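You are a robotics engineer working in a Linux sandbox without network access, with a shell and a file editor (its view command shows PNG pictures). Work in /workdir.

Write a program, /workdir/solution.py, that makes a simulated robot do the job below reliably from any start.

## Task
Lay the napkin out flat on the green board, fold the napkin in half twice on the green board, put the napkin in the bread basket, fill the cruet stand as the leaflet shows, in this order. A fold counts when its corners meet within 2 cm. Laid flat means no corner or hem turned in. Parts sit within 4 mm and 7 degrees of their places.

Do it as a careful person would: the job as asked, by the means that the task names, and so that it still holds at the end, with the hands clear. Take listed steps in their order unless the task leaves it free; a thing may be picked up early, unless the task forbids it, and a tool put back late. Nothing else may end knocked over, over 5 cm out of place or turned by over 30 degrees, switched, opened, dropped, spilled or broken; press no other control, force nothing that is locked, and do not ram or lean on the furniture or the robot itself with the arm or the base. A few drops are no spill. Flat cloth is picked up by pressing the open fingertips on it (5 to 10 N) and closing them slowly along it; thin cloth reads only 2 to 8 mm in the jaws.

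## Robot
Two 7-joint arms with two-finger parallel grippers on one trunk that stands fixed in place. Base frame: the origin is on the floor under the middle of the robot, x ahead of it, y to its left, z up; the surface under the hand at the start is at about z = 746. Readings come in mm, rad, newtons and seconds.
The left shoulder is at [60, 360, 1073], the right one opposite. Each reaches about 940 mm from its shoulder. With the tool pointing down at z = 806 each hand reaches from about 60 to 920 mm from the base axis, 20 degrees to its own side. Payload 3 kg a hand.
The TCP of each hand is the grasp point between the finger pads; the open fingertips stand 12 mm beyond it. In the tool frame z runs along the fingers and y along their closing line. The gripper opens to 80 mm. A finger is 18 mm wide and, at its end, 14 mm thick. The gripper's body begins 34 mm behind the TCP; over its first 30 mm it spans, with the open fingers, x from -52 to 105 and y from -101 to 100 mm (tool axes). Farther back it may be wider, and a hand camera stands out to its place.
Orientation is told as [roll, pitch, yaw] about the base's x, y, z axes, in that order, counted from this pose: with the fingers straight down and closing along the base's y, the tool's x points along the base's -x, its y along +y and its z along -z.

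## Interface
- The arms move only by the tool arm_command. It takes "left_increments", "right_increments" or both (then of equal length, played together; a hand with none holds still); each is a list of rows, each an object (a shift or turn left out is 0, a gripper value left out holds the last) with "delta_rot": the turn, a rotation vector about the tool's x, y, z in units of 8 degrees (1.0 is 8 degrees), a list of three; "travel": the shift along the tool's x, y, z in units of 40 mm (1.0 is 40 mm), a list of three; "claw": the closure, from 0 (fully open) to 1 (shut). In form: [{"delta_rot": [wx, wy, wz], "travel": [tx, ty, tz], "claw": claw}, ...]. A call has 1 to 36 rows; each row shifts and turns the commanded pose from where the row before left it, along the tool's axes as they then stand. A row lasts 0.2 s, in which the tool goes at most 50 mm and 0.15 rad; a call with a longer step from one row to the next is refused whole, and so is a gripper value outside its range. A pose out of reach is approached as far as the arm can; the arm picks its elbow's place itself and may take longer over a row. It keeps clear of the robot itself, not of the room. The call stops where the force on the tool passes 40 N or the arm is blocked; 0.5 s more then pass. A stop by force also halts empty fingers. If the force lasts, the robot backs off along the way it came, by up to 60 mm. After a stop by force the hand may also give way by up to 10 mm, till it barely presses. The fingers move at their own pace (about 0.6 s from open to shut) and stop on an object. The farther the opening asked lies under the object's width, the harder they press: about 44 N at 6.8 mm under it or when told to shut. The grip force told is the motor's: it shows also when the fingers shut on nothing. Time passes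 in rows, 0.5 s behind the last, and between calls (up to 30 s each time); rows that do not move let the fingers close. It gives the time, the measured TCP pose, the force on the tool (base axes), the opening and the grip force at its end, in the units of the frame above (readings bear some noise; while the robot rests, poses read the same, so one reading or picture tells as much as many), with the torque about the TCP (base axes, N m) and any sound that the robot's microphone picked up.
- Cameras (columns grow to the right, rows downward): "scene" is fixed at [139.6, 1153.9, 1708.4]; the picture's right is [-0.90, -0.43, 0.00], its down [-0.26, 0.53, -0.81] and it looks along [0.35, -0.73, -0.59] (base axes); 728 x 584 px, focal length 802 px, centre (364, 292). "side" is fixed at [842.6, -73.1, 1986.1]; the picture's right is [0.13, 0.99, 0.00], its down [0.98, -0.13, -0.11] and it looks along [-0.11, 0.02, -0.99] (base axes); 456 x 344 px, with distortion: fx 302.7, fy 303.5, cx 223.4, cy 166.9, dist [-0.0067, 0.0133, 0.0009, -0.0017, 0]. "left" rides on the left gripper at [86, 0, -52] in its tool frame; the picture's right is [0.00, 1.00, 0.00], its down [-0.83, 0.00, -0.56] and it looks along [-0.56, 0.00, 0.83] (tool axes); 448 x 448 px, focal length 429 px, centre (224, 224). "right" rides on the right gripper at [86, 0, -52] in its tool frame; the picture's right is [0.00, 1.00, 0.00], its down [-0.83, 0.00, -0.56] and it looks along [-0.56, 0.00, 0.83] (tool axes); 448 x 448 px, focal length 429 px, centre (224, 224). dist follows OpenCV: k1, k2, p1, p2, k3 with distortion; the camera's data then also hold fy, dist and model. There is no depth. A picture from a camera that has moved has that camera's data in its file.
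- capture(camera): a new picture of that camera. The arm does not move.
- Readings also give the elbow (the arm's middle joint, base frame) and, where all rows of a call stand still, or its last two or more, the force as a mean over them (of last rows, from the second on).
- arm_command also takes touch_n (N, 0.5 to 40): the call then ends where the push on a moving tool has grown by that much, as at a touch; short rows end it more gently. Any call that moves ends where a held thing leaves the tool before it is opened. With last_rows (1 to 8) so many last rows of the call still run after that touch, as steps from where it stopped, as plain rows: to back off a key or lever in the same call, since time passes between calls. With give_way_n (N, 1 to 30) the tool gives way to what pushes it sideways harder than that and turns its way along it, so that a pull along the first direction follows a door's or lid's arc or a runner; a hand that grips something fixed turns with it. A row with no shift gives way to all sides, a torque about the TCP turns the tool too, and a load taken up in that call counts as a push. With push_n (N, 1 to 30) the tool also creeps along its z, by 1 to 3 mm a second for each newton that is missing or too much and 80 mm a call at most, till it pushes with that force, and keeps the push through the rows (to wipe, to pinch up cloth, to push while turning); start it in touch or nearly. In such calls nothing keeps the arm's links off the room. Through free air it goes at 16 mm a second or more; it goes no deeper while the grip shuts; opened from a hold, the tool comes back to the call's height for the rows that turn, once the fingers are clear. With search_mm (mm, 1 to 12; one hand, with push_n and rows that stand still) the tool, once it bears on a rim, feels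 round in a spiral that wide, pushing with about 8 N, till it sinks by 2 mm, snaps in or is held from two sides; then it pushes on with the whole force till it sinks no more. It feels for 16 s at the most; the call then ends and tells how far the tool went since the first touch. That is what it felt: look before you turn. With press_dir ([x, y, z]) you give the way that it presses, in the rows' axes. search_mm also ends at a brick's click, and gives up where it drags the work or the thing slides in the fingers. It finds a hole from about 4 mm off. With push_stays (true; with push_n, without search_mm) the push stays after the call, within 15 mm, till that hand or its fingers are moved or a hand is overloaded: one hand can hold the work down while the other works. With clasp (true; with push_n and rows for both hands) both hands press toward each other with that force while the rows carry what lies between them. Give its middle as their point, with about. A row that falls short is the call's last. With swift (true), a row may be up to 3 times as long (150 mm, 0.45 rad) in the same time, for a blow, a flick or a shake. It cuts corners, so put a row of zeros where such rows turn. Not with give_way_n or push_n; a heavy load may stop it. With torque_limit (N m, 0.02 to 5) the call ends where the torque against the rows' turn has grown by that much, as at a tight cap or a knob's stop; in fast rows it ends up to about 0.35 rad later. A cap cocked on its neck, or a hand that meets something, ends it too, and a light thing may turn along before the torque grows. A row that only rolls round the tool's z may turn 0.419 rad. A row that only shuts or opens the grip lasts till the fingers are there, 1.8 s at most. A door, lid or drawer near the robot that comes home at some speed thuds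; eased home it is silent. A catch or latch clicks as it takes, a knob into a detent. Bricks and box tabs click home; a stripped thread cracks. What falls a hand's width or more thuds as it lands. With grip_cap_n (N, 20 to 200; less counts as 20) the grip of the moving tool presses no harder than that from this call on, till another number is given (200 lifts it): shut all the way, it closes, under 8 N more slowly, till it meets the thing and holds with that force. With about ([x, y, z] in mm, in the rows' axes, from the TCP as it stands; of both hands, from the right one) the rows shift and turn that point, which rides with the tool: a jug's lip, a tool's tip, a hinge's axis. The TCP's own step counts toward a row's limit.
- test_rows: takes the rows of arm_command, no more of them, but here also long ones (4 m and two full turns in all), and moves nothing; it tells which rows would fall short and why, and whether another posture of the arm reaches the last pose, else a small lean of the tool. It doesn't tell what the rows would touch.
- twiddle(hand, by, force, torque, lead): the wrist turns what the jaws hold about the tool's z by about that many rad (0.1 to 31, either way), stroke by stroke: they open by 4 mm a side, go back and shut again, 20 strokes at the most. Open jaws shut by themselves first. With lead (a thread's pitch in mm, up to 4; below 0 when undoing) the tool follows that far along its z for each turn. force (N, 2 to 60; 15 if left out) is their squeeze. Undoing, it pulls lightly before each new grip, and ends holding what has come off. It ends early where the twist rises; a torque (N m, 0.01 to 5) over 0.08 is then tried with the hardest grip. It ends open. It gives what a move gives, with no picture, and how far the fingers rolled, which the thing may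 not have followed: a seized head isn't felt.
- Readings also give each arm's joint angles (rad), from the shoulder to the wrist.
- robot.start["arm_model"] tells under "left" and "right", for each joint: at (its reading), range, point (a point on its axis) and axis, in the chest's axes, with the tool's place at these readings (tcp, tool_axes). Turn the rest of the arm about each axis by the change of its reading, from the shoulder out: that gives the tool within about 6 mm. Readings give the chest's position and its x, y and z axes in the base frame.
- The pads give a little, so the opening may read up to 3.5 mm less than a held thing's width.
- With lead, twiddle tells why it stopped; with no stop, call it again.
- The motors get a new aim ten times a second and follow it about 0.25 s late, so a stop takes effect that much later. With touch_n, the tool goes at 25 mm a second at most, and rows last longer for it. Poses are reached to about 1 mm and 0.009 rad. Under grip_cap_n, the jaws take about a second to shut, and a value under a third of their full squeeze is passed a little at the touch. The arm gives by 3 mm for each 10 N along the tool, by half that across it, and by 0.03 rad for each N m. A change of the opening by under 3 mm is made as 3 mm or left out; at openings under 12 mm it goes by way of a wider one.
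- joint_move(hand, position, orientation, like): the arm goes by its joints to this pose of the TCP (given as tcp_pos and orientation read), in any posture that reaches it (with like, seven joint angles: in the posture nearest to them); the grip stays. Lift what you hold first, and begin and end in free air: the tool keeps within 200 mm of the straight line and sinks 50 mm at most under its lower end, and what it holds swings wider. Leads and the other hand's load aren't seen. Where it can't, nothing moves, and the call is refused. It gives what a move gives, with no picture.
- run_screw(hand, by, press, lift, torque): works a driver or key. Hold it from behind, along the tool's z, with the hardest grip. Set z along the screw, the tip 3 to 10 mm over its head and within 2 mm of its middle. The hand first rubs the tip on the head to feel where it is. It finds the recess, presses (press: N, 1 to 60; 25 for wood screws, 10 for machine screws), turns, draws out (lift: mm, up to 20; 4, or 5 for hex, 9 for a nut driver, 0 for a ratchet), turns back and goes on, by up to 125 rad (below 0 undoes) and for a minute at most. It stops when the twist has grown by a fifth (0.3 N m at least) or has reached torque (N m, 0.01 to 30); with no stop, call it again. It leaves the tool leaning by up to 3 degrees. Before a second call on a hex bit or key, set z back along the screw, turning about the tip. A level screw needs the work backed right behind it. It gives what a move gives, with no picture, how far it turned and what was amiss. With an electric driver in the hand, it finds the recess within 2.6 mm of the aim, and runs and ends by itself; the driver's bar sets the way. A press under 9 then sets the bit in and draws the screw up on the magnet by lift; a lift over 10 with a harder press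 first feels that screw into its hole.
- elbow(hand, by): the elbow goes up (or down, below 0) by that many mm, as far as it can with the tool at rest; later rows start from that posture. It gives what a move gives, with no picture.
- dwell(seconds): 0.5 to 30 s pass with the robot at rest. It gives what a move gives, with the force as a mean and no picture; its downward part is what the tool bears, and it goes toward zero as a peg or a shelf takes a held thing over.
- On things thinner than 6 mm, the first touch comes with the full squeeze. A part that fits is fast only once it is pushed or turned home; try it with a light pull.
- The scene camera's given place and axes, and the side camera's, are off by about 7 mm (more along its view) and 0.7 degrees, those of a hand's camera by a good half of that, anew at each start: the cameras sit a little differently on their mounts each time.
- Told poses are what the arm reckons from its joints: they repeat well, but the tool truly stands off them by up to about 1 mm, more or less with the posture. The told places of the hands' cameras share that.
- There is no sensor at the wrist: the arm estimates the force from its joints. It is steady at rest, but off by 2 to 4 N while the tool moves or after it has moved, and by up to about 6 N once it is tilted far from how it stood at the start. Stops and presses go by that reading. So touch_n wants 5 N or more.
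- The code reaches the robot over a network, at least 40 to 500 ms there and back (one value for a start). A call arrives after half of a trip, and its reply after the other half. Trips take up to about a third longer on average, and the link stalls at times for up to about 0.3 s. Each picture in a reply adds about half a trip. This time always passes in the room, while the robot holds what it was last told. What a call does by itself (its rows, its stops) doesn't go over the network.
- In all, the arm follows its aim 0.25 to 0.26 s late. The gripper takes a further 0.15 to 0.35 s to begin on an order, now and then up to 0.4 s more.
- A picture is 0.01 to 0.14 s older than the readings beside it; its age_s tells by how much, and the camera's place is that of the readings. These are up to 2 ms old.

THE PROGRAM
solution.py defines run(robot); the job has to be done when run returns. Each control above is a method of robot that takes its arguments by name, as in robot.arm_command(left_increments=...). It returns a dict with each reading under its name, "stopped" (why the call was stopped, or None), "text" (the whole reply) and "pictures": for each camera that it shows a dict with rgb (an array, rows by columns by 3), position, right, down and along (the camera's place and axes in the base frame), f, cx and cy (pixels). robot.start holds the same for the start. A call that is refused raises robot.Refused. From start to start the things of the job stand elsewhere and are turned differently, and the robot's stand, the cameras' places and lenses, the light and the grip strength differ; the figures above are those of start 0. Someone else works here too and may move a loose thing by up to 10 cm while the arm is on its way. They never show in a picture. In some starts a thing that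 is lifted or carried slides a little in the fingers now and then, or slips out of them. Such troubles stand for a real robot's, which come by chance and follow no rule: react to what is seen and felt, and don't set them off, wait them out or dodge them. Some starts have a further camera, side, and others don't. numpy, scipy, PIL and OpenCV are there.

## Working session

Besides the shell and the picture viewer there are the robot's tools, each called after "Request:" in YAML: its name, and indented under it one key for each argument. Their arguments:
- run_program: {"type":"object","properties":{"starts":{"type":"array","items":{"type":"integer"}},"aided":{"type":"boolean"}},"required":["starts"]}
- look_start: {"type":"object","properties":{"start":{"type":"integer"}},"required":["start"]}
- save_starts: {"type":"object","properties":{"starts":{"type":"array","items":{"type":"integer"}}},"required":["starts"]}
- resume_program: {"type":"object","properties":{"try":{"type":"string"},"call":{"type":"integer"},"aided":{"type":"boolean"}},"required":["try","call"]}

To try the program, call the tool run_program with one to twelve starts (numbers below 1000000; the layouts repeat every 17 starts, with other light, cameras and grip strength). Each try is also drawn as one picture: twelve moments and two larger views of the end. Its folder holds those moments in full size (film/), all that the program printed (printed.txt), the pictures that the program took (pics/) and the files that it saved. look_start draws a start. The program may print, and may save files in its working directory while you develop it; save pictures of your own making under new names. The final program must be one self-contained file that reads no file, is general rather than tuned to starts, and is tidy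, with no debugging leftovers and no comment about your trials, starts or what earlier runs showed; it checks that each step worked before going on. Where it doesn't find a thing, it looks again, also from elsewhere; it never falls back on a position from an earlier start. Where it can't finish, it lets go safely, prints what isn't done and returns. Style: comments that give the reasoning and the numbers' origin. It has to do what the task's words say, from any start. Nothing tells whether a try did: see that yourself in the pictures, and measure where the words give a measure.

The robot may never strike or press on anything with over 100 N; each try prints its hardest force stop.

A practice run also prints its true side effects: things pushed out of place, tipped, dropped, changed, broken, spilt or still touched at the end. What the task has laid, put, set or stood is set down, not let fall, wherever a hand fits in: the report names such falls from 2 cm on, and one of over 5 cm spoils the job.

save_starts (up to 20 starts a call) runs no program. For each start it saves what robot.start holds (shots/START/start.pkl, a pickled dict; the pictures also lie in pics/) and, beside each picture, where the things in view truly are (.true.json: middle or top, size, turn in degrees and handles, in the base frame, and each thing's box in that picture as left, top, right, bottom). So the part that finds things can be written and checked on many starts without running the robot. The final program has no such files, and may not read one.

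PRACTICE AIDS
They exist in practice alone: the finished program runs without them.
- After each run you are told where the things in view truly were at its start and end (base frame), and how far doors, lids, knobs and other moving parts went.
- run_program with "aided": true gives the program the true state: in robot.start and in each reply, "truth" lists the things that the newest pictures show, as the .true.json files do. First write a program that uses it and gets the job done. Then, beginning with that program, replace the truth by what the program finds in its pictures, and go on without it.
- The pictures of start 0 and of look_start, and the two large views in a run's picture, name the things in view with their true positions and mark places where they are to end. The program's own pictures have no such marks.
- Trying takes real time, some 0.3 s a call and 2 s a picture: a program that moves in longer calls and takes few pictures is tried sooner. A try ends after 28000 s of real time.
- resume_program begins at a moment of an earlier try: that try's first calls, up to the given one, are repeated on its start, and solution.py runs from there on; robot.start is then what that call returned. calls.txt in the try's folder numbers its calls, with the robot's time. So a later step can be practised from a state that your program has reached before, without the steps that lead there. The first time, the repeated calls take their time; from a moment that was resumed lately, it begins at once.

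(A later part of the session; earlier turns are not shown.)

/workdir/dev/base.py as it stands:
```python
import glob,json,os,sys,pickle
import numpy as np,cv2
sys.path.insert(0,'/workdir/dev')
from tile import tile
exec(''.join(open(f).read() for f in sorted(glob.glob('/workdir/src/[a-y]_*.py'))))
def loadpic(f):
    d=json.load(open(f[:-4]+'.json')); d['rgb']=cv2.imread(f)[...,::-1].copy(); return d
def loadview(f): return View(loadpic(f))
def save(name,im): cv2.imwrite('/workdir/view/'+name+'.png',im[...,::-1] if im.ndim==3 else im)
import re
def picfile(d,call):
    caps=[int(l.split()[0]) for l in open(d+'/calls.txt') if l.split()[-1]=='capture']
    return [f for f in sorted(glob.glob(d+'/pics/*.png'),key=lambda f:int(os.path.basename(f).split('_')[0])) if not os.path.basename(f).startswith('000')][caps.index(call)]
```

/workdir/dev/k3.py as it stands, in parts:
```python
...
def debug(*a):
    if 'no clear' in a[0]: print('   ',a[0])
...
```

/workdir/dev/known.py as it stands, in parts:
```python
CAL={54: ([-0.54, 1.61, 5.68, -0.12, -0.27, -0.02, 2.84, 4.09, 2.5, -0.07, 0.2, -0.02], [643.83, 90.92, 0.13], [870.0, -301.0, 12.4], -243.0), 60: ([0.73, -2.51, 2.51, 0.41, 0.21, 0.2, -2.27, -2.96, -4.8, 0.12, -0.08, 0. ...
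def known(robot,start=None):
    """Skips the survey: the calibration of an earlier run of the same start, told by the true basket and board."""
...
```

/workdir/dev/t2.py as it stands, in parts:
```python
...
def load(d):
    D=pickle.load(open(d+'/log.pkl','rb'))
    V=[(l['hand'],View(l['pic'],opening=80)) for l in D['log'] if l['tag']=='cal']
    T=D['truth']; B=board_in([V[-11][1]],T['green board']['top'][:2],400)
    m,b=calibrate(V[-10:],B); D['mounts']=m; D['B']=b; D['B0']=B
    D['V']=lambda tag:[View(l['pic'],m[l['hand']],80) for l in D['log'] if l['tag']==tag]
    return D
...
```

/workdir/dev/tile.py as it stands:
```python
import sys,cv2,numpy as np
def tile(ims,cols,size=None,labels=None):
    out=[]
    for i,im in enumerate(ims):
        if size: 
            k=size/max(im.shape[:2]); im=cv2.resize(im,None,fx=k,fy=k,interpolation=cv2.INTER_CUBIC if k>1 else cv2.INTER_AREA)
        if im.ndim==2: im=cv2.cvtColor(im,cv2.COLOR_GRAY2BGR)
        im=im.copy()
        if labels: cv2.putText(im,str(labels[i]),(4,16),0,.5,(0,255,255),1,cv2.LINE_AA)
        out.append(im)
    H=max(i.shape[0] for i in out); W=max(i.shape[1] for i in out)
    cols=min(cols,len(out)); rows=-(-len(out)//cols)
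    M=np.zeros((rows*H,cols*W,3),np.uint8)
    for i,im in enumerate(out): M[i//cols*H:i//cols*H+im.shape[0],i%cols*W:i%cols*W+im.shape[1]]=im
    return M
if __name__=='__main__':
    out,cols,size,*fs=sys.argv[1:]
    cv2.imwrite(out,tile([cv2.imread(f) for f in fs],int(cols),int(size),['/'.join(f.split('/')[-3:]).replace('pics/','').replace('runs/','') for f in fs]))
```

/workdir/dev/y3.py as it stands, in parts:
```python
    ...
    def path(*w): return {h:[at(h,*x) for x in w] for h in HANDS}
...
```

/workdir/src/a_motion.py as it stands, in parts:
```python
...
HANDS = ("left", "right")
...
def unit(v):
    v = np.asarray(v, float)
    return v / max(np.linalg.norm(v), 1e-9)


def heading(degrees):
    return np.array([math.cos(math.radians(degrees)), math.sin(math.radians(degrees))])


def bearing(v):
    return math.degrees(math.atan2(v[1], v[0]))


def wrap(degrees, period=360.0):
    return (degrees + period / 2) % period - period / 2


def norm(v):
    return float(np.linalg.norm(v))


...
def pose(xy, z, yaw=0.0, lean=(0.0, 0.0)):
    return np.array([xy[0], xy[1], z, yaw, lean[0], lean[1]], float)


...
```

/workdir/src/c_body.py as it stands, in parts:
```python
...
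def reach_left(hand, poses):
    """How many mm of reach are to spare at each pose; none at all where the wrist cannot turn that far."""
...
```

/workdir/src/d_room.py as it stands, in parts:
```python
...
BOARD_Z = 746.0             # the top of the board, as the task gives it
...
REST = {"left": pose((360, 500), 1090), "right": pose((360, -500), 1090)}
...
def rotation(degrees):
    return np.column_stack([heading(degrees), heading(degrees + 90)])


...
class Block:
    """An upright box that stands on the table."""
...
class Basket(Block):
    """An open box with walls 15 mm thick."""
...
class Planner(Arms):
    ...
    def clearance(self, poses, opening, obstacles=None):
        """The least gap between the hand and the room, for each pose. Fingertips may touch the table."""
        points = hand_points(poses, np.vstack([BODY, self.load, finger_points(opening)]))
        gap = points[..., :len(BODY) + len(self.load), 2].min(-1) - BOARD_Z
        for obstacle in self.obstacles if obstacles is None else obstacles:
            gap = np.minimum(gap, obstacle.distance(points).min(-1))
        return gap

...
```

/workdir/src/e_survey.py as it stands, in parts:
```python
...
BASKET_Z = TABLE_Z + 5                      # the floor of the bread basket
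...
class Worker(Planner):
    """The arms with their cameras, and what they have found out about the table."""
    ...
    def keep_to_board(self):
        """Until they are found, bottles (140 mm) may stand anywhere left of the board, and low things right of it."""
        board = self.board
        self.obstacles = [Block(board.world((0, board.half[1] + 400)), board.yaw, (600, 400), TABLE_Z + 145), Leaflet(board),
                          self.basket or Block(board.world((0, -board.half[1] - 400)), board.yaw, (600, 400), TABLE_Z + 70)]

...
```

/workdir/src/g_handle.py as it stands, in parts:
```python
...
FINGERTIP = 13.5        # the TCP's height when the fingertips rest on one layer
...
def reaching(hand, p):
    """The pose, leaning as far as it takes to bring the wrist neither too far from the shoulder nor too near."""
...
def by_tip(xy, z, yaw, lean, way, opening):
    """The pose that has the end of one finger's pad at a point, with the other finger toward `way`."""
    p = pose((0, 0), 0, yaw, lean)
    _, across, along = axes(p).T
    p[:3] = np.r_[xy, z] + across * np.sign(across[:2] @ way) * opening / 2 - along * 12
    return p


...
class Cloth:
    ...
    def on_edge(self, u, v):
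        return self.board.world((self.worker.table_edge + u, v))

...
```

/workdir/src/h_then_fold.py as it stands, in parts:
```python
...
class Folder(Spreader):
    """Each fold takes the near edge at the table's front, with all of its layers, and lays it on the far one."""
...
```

View /workdir/view/a.png

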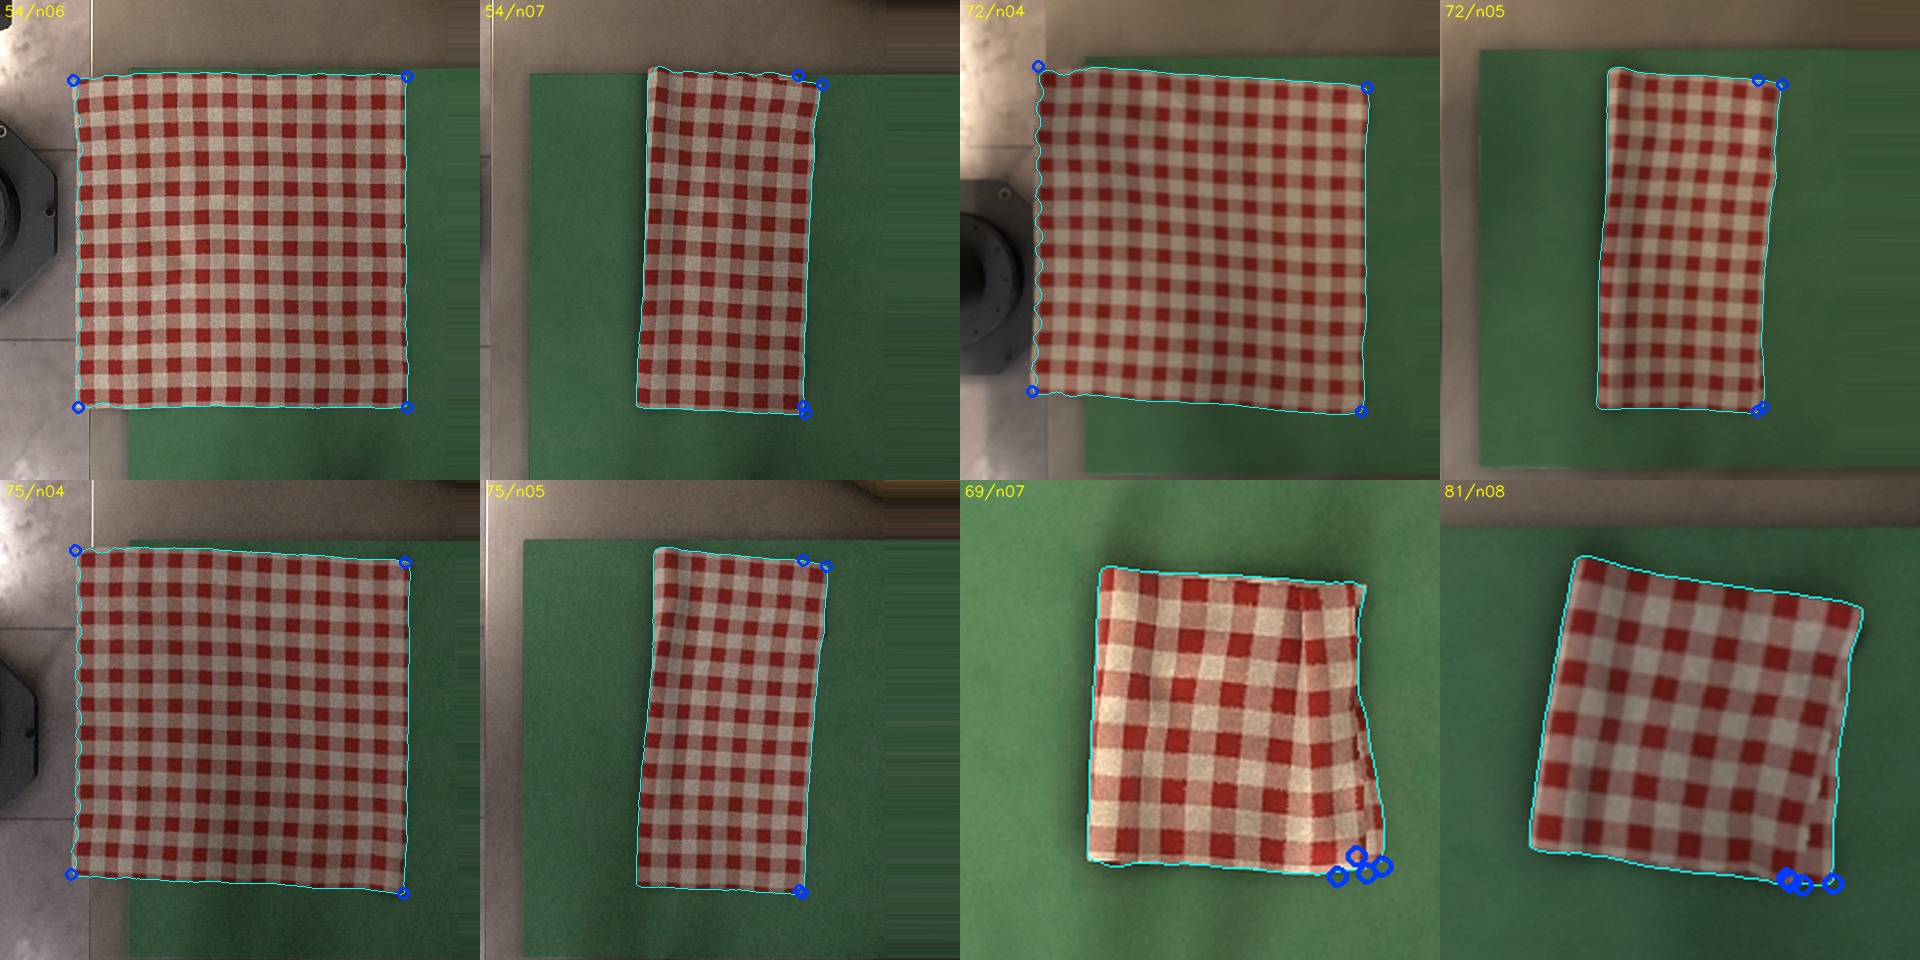

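```bash
cd /workdir; python3 - <<'P'
import glob,re
exec(open('dev/known.py').read().split('def known')[0])
for d in sorted(glob.glob('runs/10[01]_*')+glob.glob('runs/099_*'),key=lambda d:(CAL.get(int(d.split('start')[1]),(0,[0,0]))[1][1]//25,CAL.get(int(d.split('start')[1]),(0,[0,0]))[1][0])):
    s=int(d.split('start')[1])
    if s not in CAL: continue
    out=[]
    for l in open(d+'/debug.txt'):
        if l.startswith('scoop'):
            g=re.findall(r'\[([^\[\]]*)\]',l)
            if len(g)==4 and '-4.0' not in g[1]:
                a=g[1].split(); L=g[2].split(); R=g[3].split()
                out.append('%s(%.0f %s,%s|%.0f %s,%s)'%('' if 'None' in l else '!',float(a[0]),L[2],L[3],float(a[1]),R[2],R[3]))
    print(d[5:],[round(x) for x in CAL[s][1][:2]],' '.join(out))
P
grep -rn "test_rows" dev/*.py src_old1 2>/dev/null | head -5; grep -rh -i "would" runs/0[0-3]*/printed.txt | head -5 | cut -c1-400
```

```text
101_start72 [545, -60] (0 -1.58,0.01|20 -1.63,0.42) (0 -1.56,0.30|20 -1.73,0.56) (-5 -2.02,0.68|-3 -2.23,0.88)
100_start72 [545, -60] (-11 -2.34,0.20|3 -2.02,0.43)
099_start72 [545, -60] (0 -1.67,0.30|19 -1.52,0.49) (0 -1.64,0.16|17 -1.45,0.32) (-13 -2.38,0.28|5 -2.01,0.39) (0 -1.70,0.38|17 -1.50,0.36) (0 -1.66,0.27|20 -1.67,0.38) (0 -1.25,-0.17|20 -1.65,0.52) (0 -1.65,0.19|20 -1.66,0.37) (0 -1.61,0.03|20 -1.66,0.58) (0 -1.67,0.22|20 -1.66,0.48) (0 -1.64,0.29|20 -1.62,0.26)
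101_start73 [595, -59] (0 -1.61,0.14|11 -2.05,0.32) (0 -1.21,-0.14|11 -2.15,0.18) (0 -1.51,-0.02|10 -2.05,0.36)
100_start73 [595, -59] (0 -1.60,0.09|10 -2.05,0.32) (0 -1.33,-0.15|11 -2.13,0.21) (0 -1.65,0.24|12 -2.15,0.19) (0 -1.57,0.03|10 -2.05,0.36)
099_start73 [595, -59] (0 -1.13,-0.15|11 -2.06,0.27) (0 -1.08,-0.16|12 -2.14,0.18) (0 -1.28,-0.17|10 -2.02,0.35) (0 -1.64,0.05|10 -2.06,0.25) (0 -1.55,-0.02|12 -2.12,0.22) (0 -1.65,0.20|12 -2.13,0.17) (0 -1.31,-0.10|12 -2.04,0.33) (0 -1.63,0.20|12 -2.10,0.18)
101_start70 [645, -58] (0 -0.52,-0.15|0 -2.28,0.46) !(0 -1.07,-0.29|0 0.01,-0.59) !(0 -1.16,-0.33|0 0.02,-0.59) !(0 -1.66,0.03|0 -0.00,-0.56)
100_start70 [645, -58] (0 -1.46,0.01|0 -2.31,0.38)
099_start70 [645, -58] (0 -0.40,-0.17|0 -2.28,0.46) (0 -0.69,-0.17|0 -2.37,0.27) !(0 -1.11,-0.20|0 -0.04,-0.57)
101_start76 [696, -59] (0 -1.08,-0.07|0 -2.19,0.29) (0 -0.86,-0.09|0 -2.20,0.29)
100_start76 [696, -59] (0 -0.49,-0.11|0 -2.21,0.32) (0 -0.73,-0.10|0 -2.18,0.37) (0 -0.88,-0.09|0 -2.18,0.36)
099_start76 [696, -59] 
100_start78 [493, -10] (1 -1.85,0.43|20 -1.23,0.51) (0 -1.83,0.33|20 -1.40,0.55) (-5 -2.01,0.75|-3 -1.99,0.41)
099_start78 [493, -10] (1 -1.87,0.23|19 -1.26,0.52) (1 -1.85,0.37|20 -1.43,0.53) (0 -1.84,0.32|20 -1.37,0.46) (1 -1.84,0.38|20 -1.46,0.45) (1 -1.84,0.28|20 -1.35,0.35) (1 -1.84,0.33|20 -1.37,0.56) (1 -1.84,0.32|20 -1.38,0.51) (1 -1.84,0.32|20 -1.42,0.51)
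100_start69 [595, -12] (0 -1.88,0.26|0 -0.46,-0.42) (0 -1.89,0.17|4 -2.19,0.24) (0 -1.89,0.26|3 -2.18,0.27)
101_start69 [595, -12] (0 -1.92,0.13|3 -2.23,0.23) (0 -1.93,0.23|3 -2.22,0.23)
099_start69 [595, -12] (0 -0.76,-0.33|5 -2.14,0.27) (0 -1.85,0.24|2 -2.25,0.27) (0 -1.93,0.10|1 -2.22,0.26)
101_start75 [695, -10] (0 -1.23,-0.26|0 -2.11,0.25) (0 -0.89,-0.20|0 -2.13,0.29) (0 -0.38,-0.23|0 -2.15,0.15) (0 -0.48,-0.20|0 -2.14,0.24)
100_start75 [695, -10] (0 -1.88,-0.15|0 -0.39,-0.37) (0 -0.45,-0.22|0 -2.12,0.30) (0 -0.75,-0.23|0 -0.32,-0.40)
099_start75 [695, -10] 
100_start60 [543, 39] (3 -1.94,0.34|3 -1.93,0.31) (5 -1.88,0.36|4 -1.04,-0.39)
101_start60 [543, 39] (1 -1.99,0.29|1 -0.46,-0.39) (5 -1.85,0.43|8 -1.72,0.16) (5 -1.86,0.36|4 -1.01,-0.39)
101_start80 [544, 39] (5 -1.86,0.28|8 -1.74,0.27) (5 -1.82,0.42|5 -1.89,0.35)
100_start80 [544, 39] (0 -2.00,0.30|0 -2.05,0.15) (5 -1.85,0.52|9 -0.47,-0.20) (5 -1.86,0.36|4 -1.92,0.26)
099_start80 [544, 39] (5 -1.85,0.36|6 -1.81,0.33) (5 -1.86,0.41|4 -1.96,0.07)
101_start79 [594, 40] (0 -2.12,0.29|0 -2.18,0.22) (0 -2.17,0.21|0 0.04,-0.40)
100_start79 [594, 40] (0 -2.19,0.17|0 -2.18,0.21) (0 -2.12,0.19|0 0.08,-0.43)
099_start79 [594, 40] (0 -2.14,0.12|0 -0.67,-0.43) (0 -2.18,0.17|0 -2.16,0.22) (0 -2.18,0.19|0 -0.13,-0.42) (0 -2.13,0.13|0 -0.30,-0.39) (0 -0.67,-0.46|0 -2.10,0.25)
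100_start68 [644, 40] (0 -2.08,0.18|0 -0.59,-0.43) (0 -0.80,-0.42|0 0.14,-0.39)
101_start68 [644, 40] (0 -2.10,0.16|0 -0.51,-0.39)
099_start68 [644, 40] (0 -0.52,-0.35|0 -2.00,0.21) (0 -2.02,0.16|0 -0.84,-0.42) (0 -0.71,-0.43|0 -0.04,-0.39) (0 -2.11,0.10|0 0.15,-0.37)
100_start81 [594, 90] (0 -0.69,-0.46|0 -2.13,0.16)
101_start81 [594, 90] (0 -0.70,-0.46|0 -2.13,0.15) (3 -2.21,0.29|0 0.18,-0.26)
099_start81 [594, 90] (0 -2.18,0.18|0 -0.50,-0.45) (4 -2.12,0.31|0 0.02,-0.29)
101_start54 [644, 91] (0 -2.11,0.14|0 -0.64,-0.43) (0 -2.24,0.27|0 -0.92,-0.29)
099_start84 [645, 90] (0 -0.68,-0.42|0 -2.16,0.12) (0 -2.19,0.26|0 0.24,-0.27)
dev/y8.py:6:        r=robot.test_rows(**{h+'_increments':rows_to(A,h,g[h]) for h in HANDS})
dev/z2.py:16:            t0=time.time(); r=robot.test_rows(**{h+'_increments':rows_of(A.aim[h],[f(-18,20),f(-15,-22),f(0,-22),f(0,6)])})
35 0 0 -50 left hand would fall short: row 1 (row 1: the arm would meet the other arm; short by 22.0 mm and 0.035 rad; another posture of the arm reaches the last pose) ['stopped', 'text', 'left hand would fall short', 'truth', 'pictures']
35 0 16 -15 left hand would fall short: row 1 (row 1: the arm would meet the other arm; short by 10.0 mm and 0.017 rad; another posture of the arm reaches the last pose) ['stopped', 'text', 'left hand would fall short', 'truth', 'pictures']
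0 0 16 -57 left hand would fall short: row 1 (row 1: the arm would meet the other arm; short by 10.0 mm and 0.0 rad; another posture of the arm reaches the last pose) right hand would fall short: row 1 (row 1: the arm would meet the other arm; short by 8.0 mm and 0.052 r ['stopped', 'text', 'left hand would fall short', 'right hand would fall short', 'truth', 'pictures']
```

```bash
cd /workdir; python3 - <<'P'
import sys,glob,cv2,re; sys.path.insert(0,'dev'); from tile import tile
fs=[]
for d in sorted(glob.glob('runs/101_*')):
    n=None; after=False; c=None
    for l in open(d+'/debug.txt'):
        if l.startswith('catch'): after=True
        if l.startswith('scoop'): after=False
        if l.startswith('  snap'): n=int(l.split()[1])
        if l.startswith('t ') and after: fs.append(d+'/n%02d.png'%n); after=False
print(len(fs))
cv2.imwrite('view/a.png',tile([cv2.imread(f) for f in fs],6,330,[f.split('start')[1][:-4] for f in fs]))
P
for s in 68 70 79 80; do echo == $s; grep "^pinch\|^catch\|width\|^hem [N[]" runs/101_start$s/debug.txt | head -14 | cut -c1-120; done
```

```text
18
== 68
hem None 0 0
pinch [493 -320 754 -27.6 0.00 0.00] [21.6] 8.2
hem None 0 0
pinch [570 -358 754 146 0.00 0.00] [21.3] 2.10
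catch True hang 302 yaw 40 -90 -3 [596 -4.9 990] 41
  width 1.80
hem None 0 0
pinch [598 -3.3 760 90 0.00 0.00] [62] 3.8
hem None 0 0
pinch [594 52 760 -60 0.00 0.00] [23.4] 0.00
hem None 0 0
pinch [545 -35 760 -3.6 0.00 0.00] [11.2] 2.20
catch True hang 353 yaw -20.0 -90 0 [610 -18.9 994] 53
  width 1.80
== 70
hem None 0 0
pinch [472 -461 754 15.8 0.00 0.00] [21.9] 8.1
catch True hang 304 yaw -40 -70 -6 [567 31 1014] 44
  width 1.70
hem None 0 0
pinch [518 -111 760 3.6 0.00 0.00] [21.9] 2.20
catch True hang 338 yaw 30 -90 3 [572 -31 1002] 40
  width 2.20
hem [336 [535 56] [469 -207]] 0 0
hem [-64 -53] [-186 -41] 1.90
hem [14.5 12.7] [-258 -39] -0.31
hem [14.9 13.5] [-259 -39] -0.24
hem [-8.9 -9.4] [-235 -38] -0.09
hem [12.5 8.9] [-255 -36] -0.62
== 79
hem None 0 0
pinch [433 -410 754 80 0.00 0.00] [20.5] 2.50
catch True hang 330 yaw 120 -90 0 [497 14.2 1006] 58
  width 1.90
hem None 0 0
pinch [493 -71 760 -3.6 0.00 0.00] [22.1] 2.50
catch True hang 333 yaw 200 -110 -6 [557 -4.1 1006] 41
  width 1.90
hem None 0 0
pinch [587 23.3 760 90 0.00 0.00] [71] 2.20
catch True hang 234 yaw 140 -90 -3 [564 12.0 1002] 63
  width 1.90
catch False hang 421 yaw 20.0 90 -21 [557 -64 1034] 73
  width 2.20
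== 80
hem None 0 0
pinch [388 -364 754 -5.9 0.00 0.00] [20.5] 11.2
catch True hang 314 yaw -40 -70 0 [620 0.53 1010] 39
  width 1.80
hem None 0 0
pinch [454 24.0 760 -7.1 0.00 0.00] [21.3] 2.60
catch True hang 345 yaw 150 -90 -18 [544 34 1002] 55
  width 1.80
hem [333 [361 65] [417 -197]] 0 0
hem [-69 -71] [-174 -28.0] -0.39
hem [17.0 11.0] [-258 -38] -1.03
hem [18.1 13.7] [-260 -39] -0.77
hem [-318 -154] [-7.8 141] 89
hem [22.3 22.0] [-266 -42] -0.12
```

View /workdir/view/a.png

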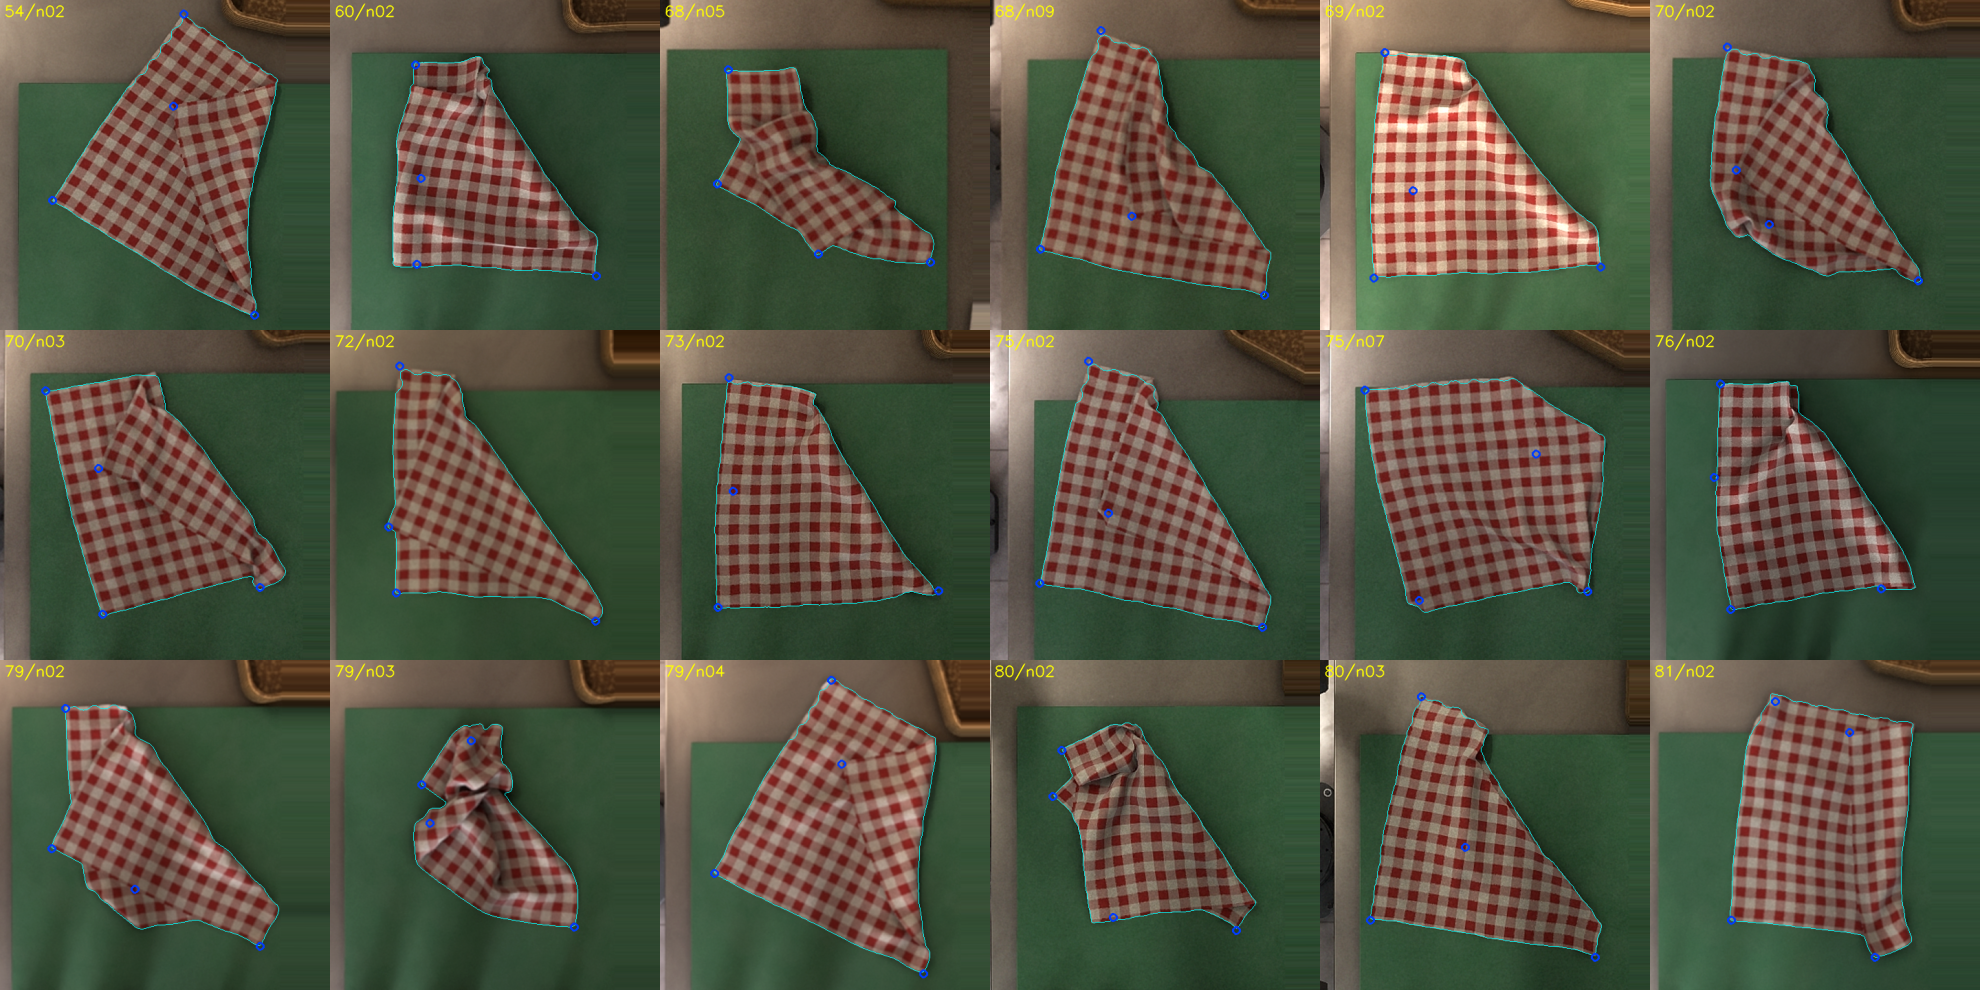

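```bash
cd /workdir; cat dev/k3.py | head -30; python3 - <<'P'
import glob,json,re
B={}
for f in glob.glob('shots/*/pics/*scene*.true.json'):
    s=int(f.split('/')[1]); T=json.load(open(f)); T=T if isinstance(T,list) else T.get('things',T)
    g=lambda n:next((t for t in T if t['name']==n),None)
    b=g('bread basket'); bo=g('green board')
    if b: B.setdefault(s%17,[]).append((s,b.get('top') or b.get('middle'),b.get('turn_deg',b.get('turn')),bo and bo.get('top')))
for k in sorted(B): print(k,B[k][:2])
P
```

```text
from base import *
def debug(*a):
    if 'no clear' in a[0]: print('   ',a[0])
exec(open('/workdir/dev/known.py').read().split('\n')[0])
import __main__, base
base.debug=debug
class Fake:
    start={h+k:v for h in HANDS for k,v in (('_joint angles',[0]*7),('_orientation',[0,0,0]),('_tcp_pos',REST[h][:3]),('_grip_width',2))}
for s,(m,c,b,e) in CAL.items():
    res=[]
    for yaw in (-40,80,200):
      for hang in (300,385):
        A=Worker(Fake()); A.board=Block(c[:2],c[2],(205,210),746); A.table_edge=e; A.basket=Basket(b[:2],b[2],(123,123),782); A.keep_to_board()
        def move(paths,*a,**k):
            for h,p in paths.items(): A.aim[h]=np.atleast_2d(p)[-1].copy()
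        A.move=move; A.wait=lambda t:0; C=Folder(A); done=[]; C.release=lambda:done.append(1); A.held={'left','right'}
        A.aim={'right':pose(STATION,HANG_Z,yaw),'left':pose(STATION+(10,20),HANG_Z-hang+22,-90,heading(-90)*LEVEL)}
        span=norm(A.aim['left'][:3]-A.aim['right'][:3])-12
        ok=C.play(C.swing('right',(20,45,68,90,120),True))
        if ok: C.lay(span*math.cos(math.radians(30)),-1,span/2)
        res.append((int(ok),len(done)))
    print(s,res,A.aim['left'].round(),A.aim['right'].round())
0 [(0, [860.0, -352.0, 745.0], None, [645.0, 40.0, 746.0])]
1 [(1, [823.0, -386.0, 745.0], None, [595.0, -10.0, 746.0])]
2 [(2, [864.0, -440.0, 745.0], None, [645.0, -60.0, 746.0])]
3 [(3, [871.0, -301.0, 745.0], None, [645.0, 90.0, 746.0])]
4 [(4, [844.0, -408.0, 745.0], None, [545.0, -60.0, 746.0])]
5 [(5, [843.0, -439.0, 745.0], None, [595.0, -60.0, 746.0])]
6 [(6, [894.0, -404.0, 745.0], None, [645.0, -60.0, 746.0])]
7 [(7, [915.0, -361.0, 745.0], None, [695.0, -10.0, 746.0])]
8 [(8, [930.0, -409.0, 745.0], None, [695.0, -60.0, 746.0])]
9 [(9, [761.0, -322.0, 745.0], None, [545.0, 40.0, 746.0])]
10 [(10, [742.0, -357.0, 745.0], None, [495.0, -10.0, 746.0])]
11 [(11, [826.0, -308.0, 745.0], None, [595.0, 40.0, 746.0])]
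12 [(12, [848.0, -286.0, 745.0], None, [545.0, 40.0, 746.0])]
13 [(13, [823.0, -303.0, 745.0], None, [595.0, 90.0, 746.0])]
14 [(14, [860.0, -315.0, 745.0], None, [595.0, 40.0, 746.0])]
15 [(15, [873.0, -367.0, 745.0], None, [595.0, -10.0, 746.0])]
16 [(16, [895.0, -249.0, 745.0], None, [645.0, 90.0, 746.0])]
```

```bash
cd /workdir; cat dev/base.py | head -12; python3 -c "
import json;print([t for t in json.load(open('shots/8/pics/000_scene.true.json')) if t['name']=='bread basket'] if isinstance(json.load(open('shots/8/pics/000_scene.true.json')),list) else list(json.load(open('shots/8/pics/000_scene.true.json')).items())[:2])" | cut -c1-600
cat > dev/k4.py <<'P'
from base import *
import base
base.debug=lambda *a:0
class Fake:
    start={h+k:v for h in HANDS for k,v in (('_joint angles',[0]*7),('_orientation',[0,0,0]),('_tcp_pos',REST[h][:3]),('_grip_width',2))}
A=Worker(Fake()); A.board=Block((695,-60),0,(205,210),746); A.table_edge=-245
for c in ((930,-409),(960,-409),(990,-409)):
  A.basket=basket=Basket(c,-4,(123,123),782); A.keep_to_board()
  length,reach=210,128
  stations = ((reach - 35, length + 55, 35), (reach - 35, length - 5, 35), (reach - 60, length - 30, 35),
                    (reach - 0.55 * length, 0.62 * length, 30), (reach - 0.85 * length, 0.27 * length, 18), (reach - length + 3, 16, 10))
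  for quarter in range(-2, 2):
            way, yaw = heading(basket.yaw + 45 + 90 * quarter), basket.yaw + 135 + 90 * quarter
            leans = [reaching("right", by_tip(basket.centre + way * far, BASKET_Z + high, yaw, way * tilt, way, 0))[4:] for far, high, tilt in stations]
            path = [by_tip(basket.centre + way * far, BASKET_Z + high, yaw, lean, way, 0) for (far, high, _), lean in zip(stations, leans)]
            path.append(by_tip(basket.centre + way * (reach - length - 10), BASKET_Z + 16, yaw, leans[-1] - way * 2, way, 34))
            print(c,quarter,yaw,reach_left("right", np.array(path)).round(),A.clearance(np.array(path), 0).round(),[round(norm(l)) for l in leans])
print()
A.basket=Basket((915,-361),28,(123,123),782); A.board=Block((695,-10),0,(205,210),746); A.keep_to_board(); C=Folder(A)
middle=np.array([698.,-36]); turn=87; hem=middle+heading(180-turn)*167; v=10; goal=C.on_edge(-21,v)+rotation(turn)@(middle-hem)
for fars in ((-82,125),(-100,107),(-120,87)):
    spots={h:middle+unit(middle-hem)*f for h,f in zip(HANDS,fars)}
    line = wrap(bearing(spots["left"] - spots["right"]) - 90) + 90
    for hand,yaw in (('left',line-180),('right',line)):
        spot=spots[hand]; m=np.mean(list(spots.values()),0)
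        track = np.array([pose(middle + (goal - middle) * part + rotation(turn * part) @ (spot - middle), BOARD_Z + FINGERTIP + 1,
                                       yaw + turn * part, rotation(turn * part) @ unit(m - spot) * (10, 0)) for part in np.linspace(0, 1, 10)])
        print(fars,hand,reach_left(hand,track).round(),A.clearance(track,0).round())
P
cd dev; python k4.py
```

```text
import glob,json,os,sys,pickle
import numpy as np,cv2
sys.path.insert(0,'/workdir/dev')
from tile import tile
exec(''.join(open(f).read() for f in sorted(glob.glob('/workdir/src/[a-y]_*.py'))))
def loadpic(f):
    d=json.load(open(f[:-4]+'.json')); d['rgb']=cv2.imread(f)[...,::-1].copy(); return d
def loadview(f): return View(loadpic(f))
def save(name,im): cv2.imwrite('/workdir/view/'+name+'.png',im[...,::-1] if im.ndim==3 else im)
import re
def picfile(d,call):
    caps=[int(l.split()[0]) for l in open(d+'/calls.txt') if l.split()[-1]=='capture']
[('time_s', 0.0), ('things', [{'name': 'napkin', 'centre': [607.0, -441.0, 756.0], 'corners': [[487.0, -515.0, 770.0], [631.0, -557.0, 741.0], [700.0, -381.0, 754.0], [491.0, -367.0, 743.0]], 'top_z': 804.0, 'own_corners': [[656.0, -415.0, 741.0], [699.0, -469.0, 749.0], [631.0, -557.0, 741.0], [491.0, -367.0, 743.0]], 'lies_open': 0.32, 'box': [483, 228, 598, 306]}, {'name': 'green board', 'top': [695.0, -60.0, 746.0], 'size': [420.0, 410.0], 'yaw': 90.0}, {'name': 'bread basket', 'top': [930.0, -409.0, 745.0], 'size': [227.0, 227.0], 'yaw': -93.0}, {'name': 'cruet stand', 'centre': [802.0, 2
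(930, -409) -2 -49 [ 30.  27.  31.  28.   5. -31. -40.] [226. 168. 147.  89.  -7. -38. -51.] [29, 28, 30, 34, 63, 62]
(930, -409) -1 41 [ 8.  5. 20. 18. 17. 23. 18.] [187. 134. 104.  72.  28.   4.   9.] [61, 61, 60, 37, 20, 15]
(930, -409) 0 131 [ 7.  4. 20. 20. 19. 16. 11.] [186. 134. 104.  72.  28.   7.  11.] [61, 61, 61, 37, 20, 12]
(930, -409) 1 221 [-1000. -1000. -1000. -1000. -1000. -1000. -1000.] [215. 166. 138.  85.  32.   9.  14.] [35, 35, 35, 30, 18, 10]
(960, -409) -2 -49 [ 32.  28.  29.  28. -24. -59. -68.] [225. 167. 137.  62.  -7. -38. -51.] [34, 32, 35, 47, 63, 62]
(960, -409) -1 41 [-22. -25.  -9.  20.  18.  18.  14.] [187. 134. 105.  50.  10.  -3.   2.] [61, 61, 60, 55, 30, 23]
(960, -409) 0 131 [-23. -26. -10.  21.  20.  20.  17.] [186. 134. 104.  50.  10.  -3.   2.] [61, 61, 61, 56, 30, 23]
(960, -409) 1 221 [-1000. -1000. -1000. -1000. -1000. -1000. -1000.] [206. 166. 138.  85.  32.   9.  14.] [35, 35, 35, 30, 18, 10]
(990, -409) -2 -49 [ 30.  25.  29.  11. -52. -87. -96.] [212. 157. 119.  36.  -7. -38. -51.] [40, 38, 44, 60, 63, 62]
(990, -409) -1 41 [-51. -54. -39.  -6.  17.  21.  23.] [187. 135. 105.  45.  -7. -14.  -5.] [61, 61, 60, 61, 61, 43]
(990, -409) 0 131 [-53. -56. -40.  -6.  17.  21.  22.] [186. 134. 104.  44.  -7. -11.  -5.] [61, 61, 61, 61, 62, 40]
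(990, -409) 1 221 [-1000. -1000. -1000. -1000. -1000. -1000. -1000.] [201. 166. 138.  85.  32.   9.  14.] [35, 35, 35, 30, 18, 10]

(-82, 125) left [ 92. 120. 146. 169. 189. 206. 219. 229. 236. 239.] [43. 41. 42. 39. 38. 37. 38. 39. 42. 45.]
(-82, 125) right [121. 105.  88.  72.  57.  44.  33.  24.  18.  15.] [48. 44. 42. 39. 38. 37. 38. 39. 42. 45.]
(-100, 107) left [101. 131. 159. 184. 206. 223. 236. 243. 238. 237.] [25. 24. 28. 37. 38. 37. 38. 39. 42. 45.]
(-100, 107) right [117. 103.  90.  76.  64.  53.  44.  37.  33.  31.] [48. 44. 42. 39. 38. 37. 38. 39. 42. 45.]
(-120, 87) left [110. 143. 174. 201. 224. 242. 233. 225. 222. 222.] [ 5.  4.  9. 20. 38. 37. 38. 39. 42. 45.]
(-120, 87) right [111. 101.  90.  80.  71.  62.  56.  51.  49.  48.] [48. 44. 42. 39. 38. 37. 38. 39. 42. 45.]
```

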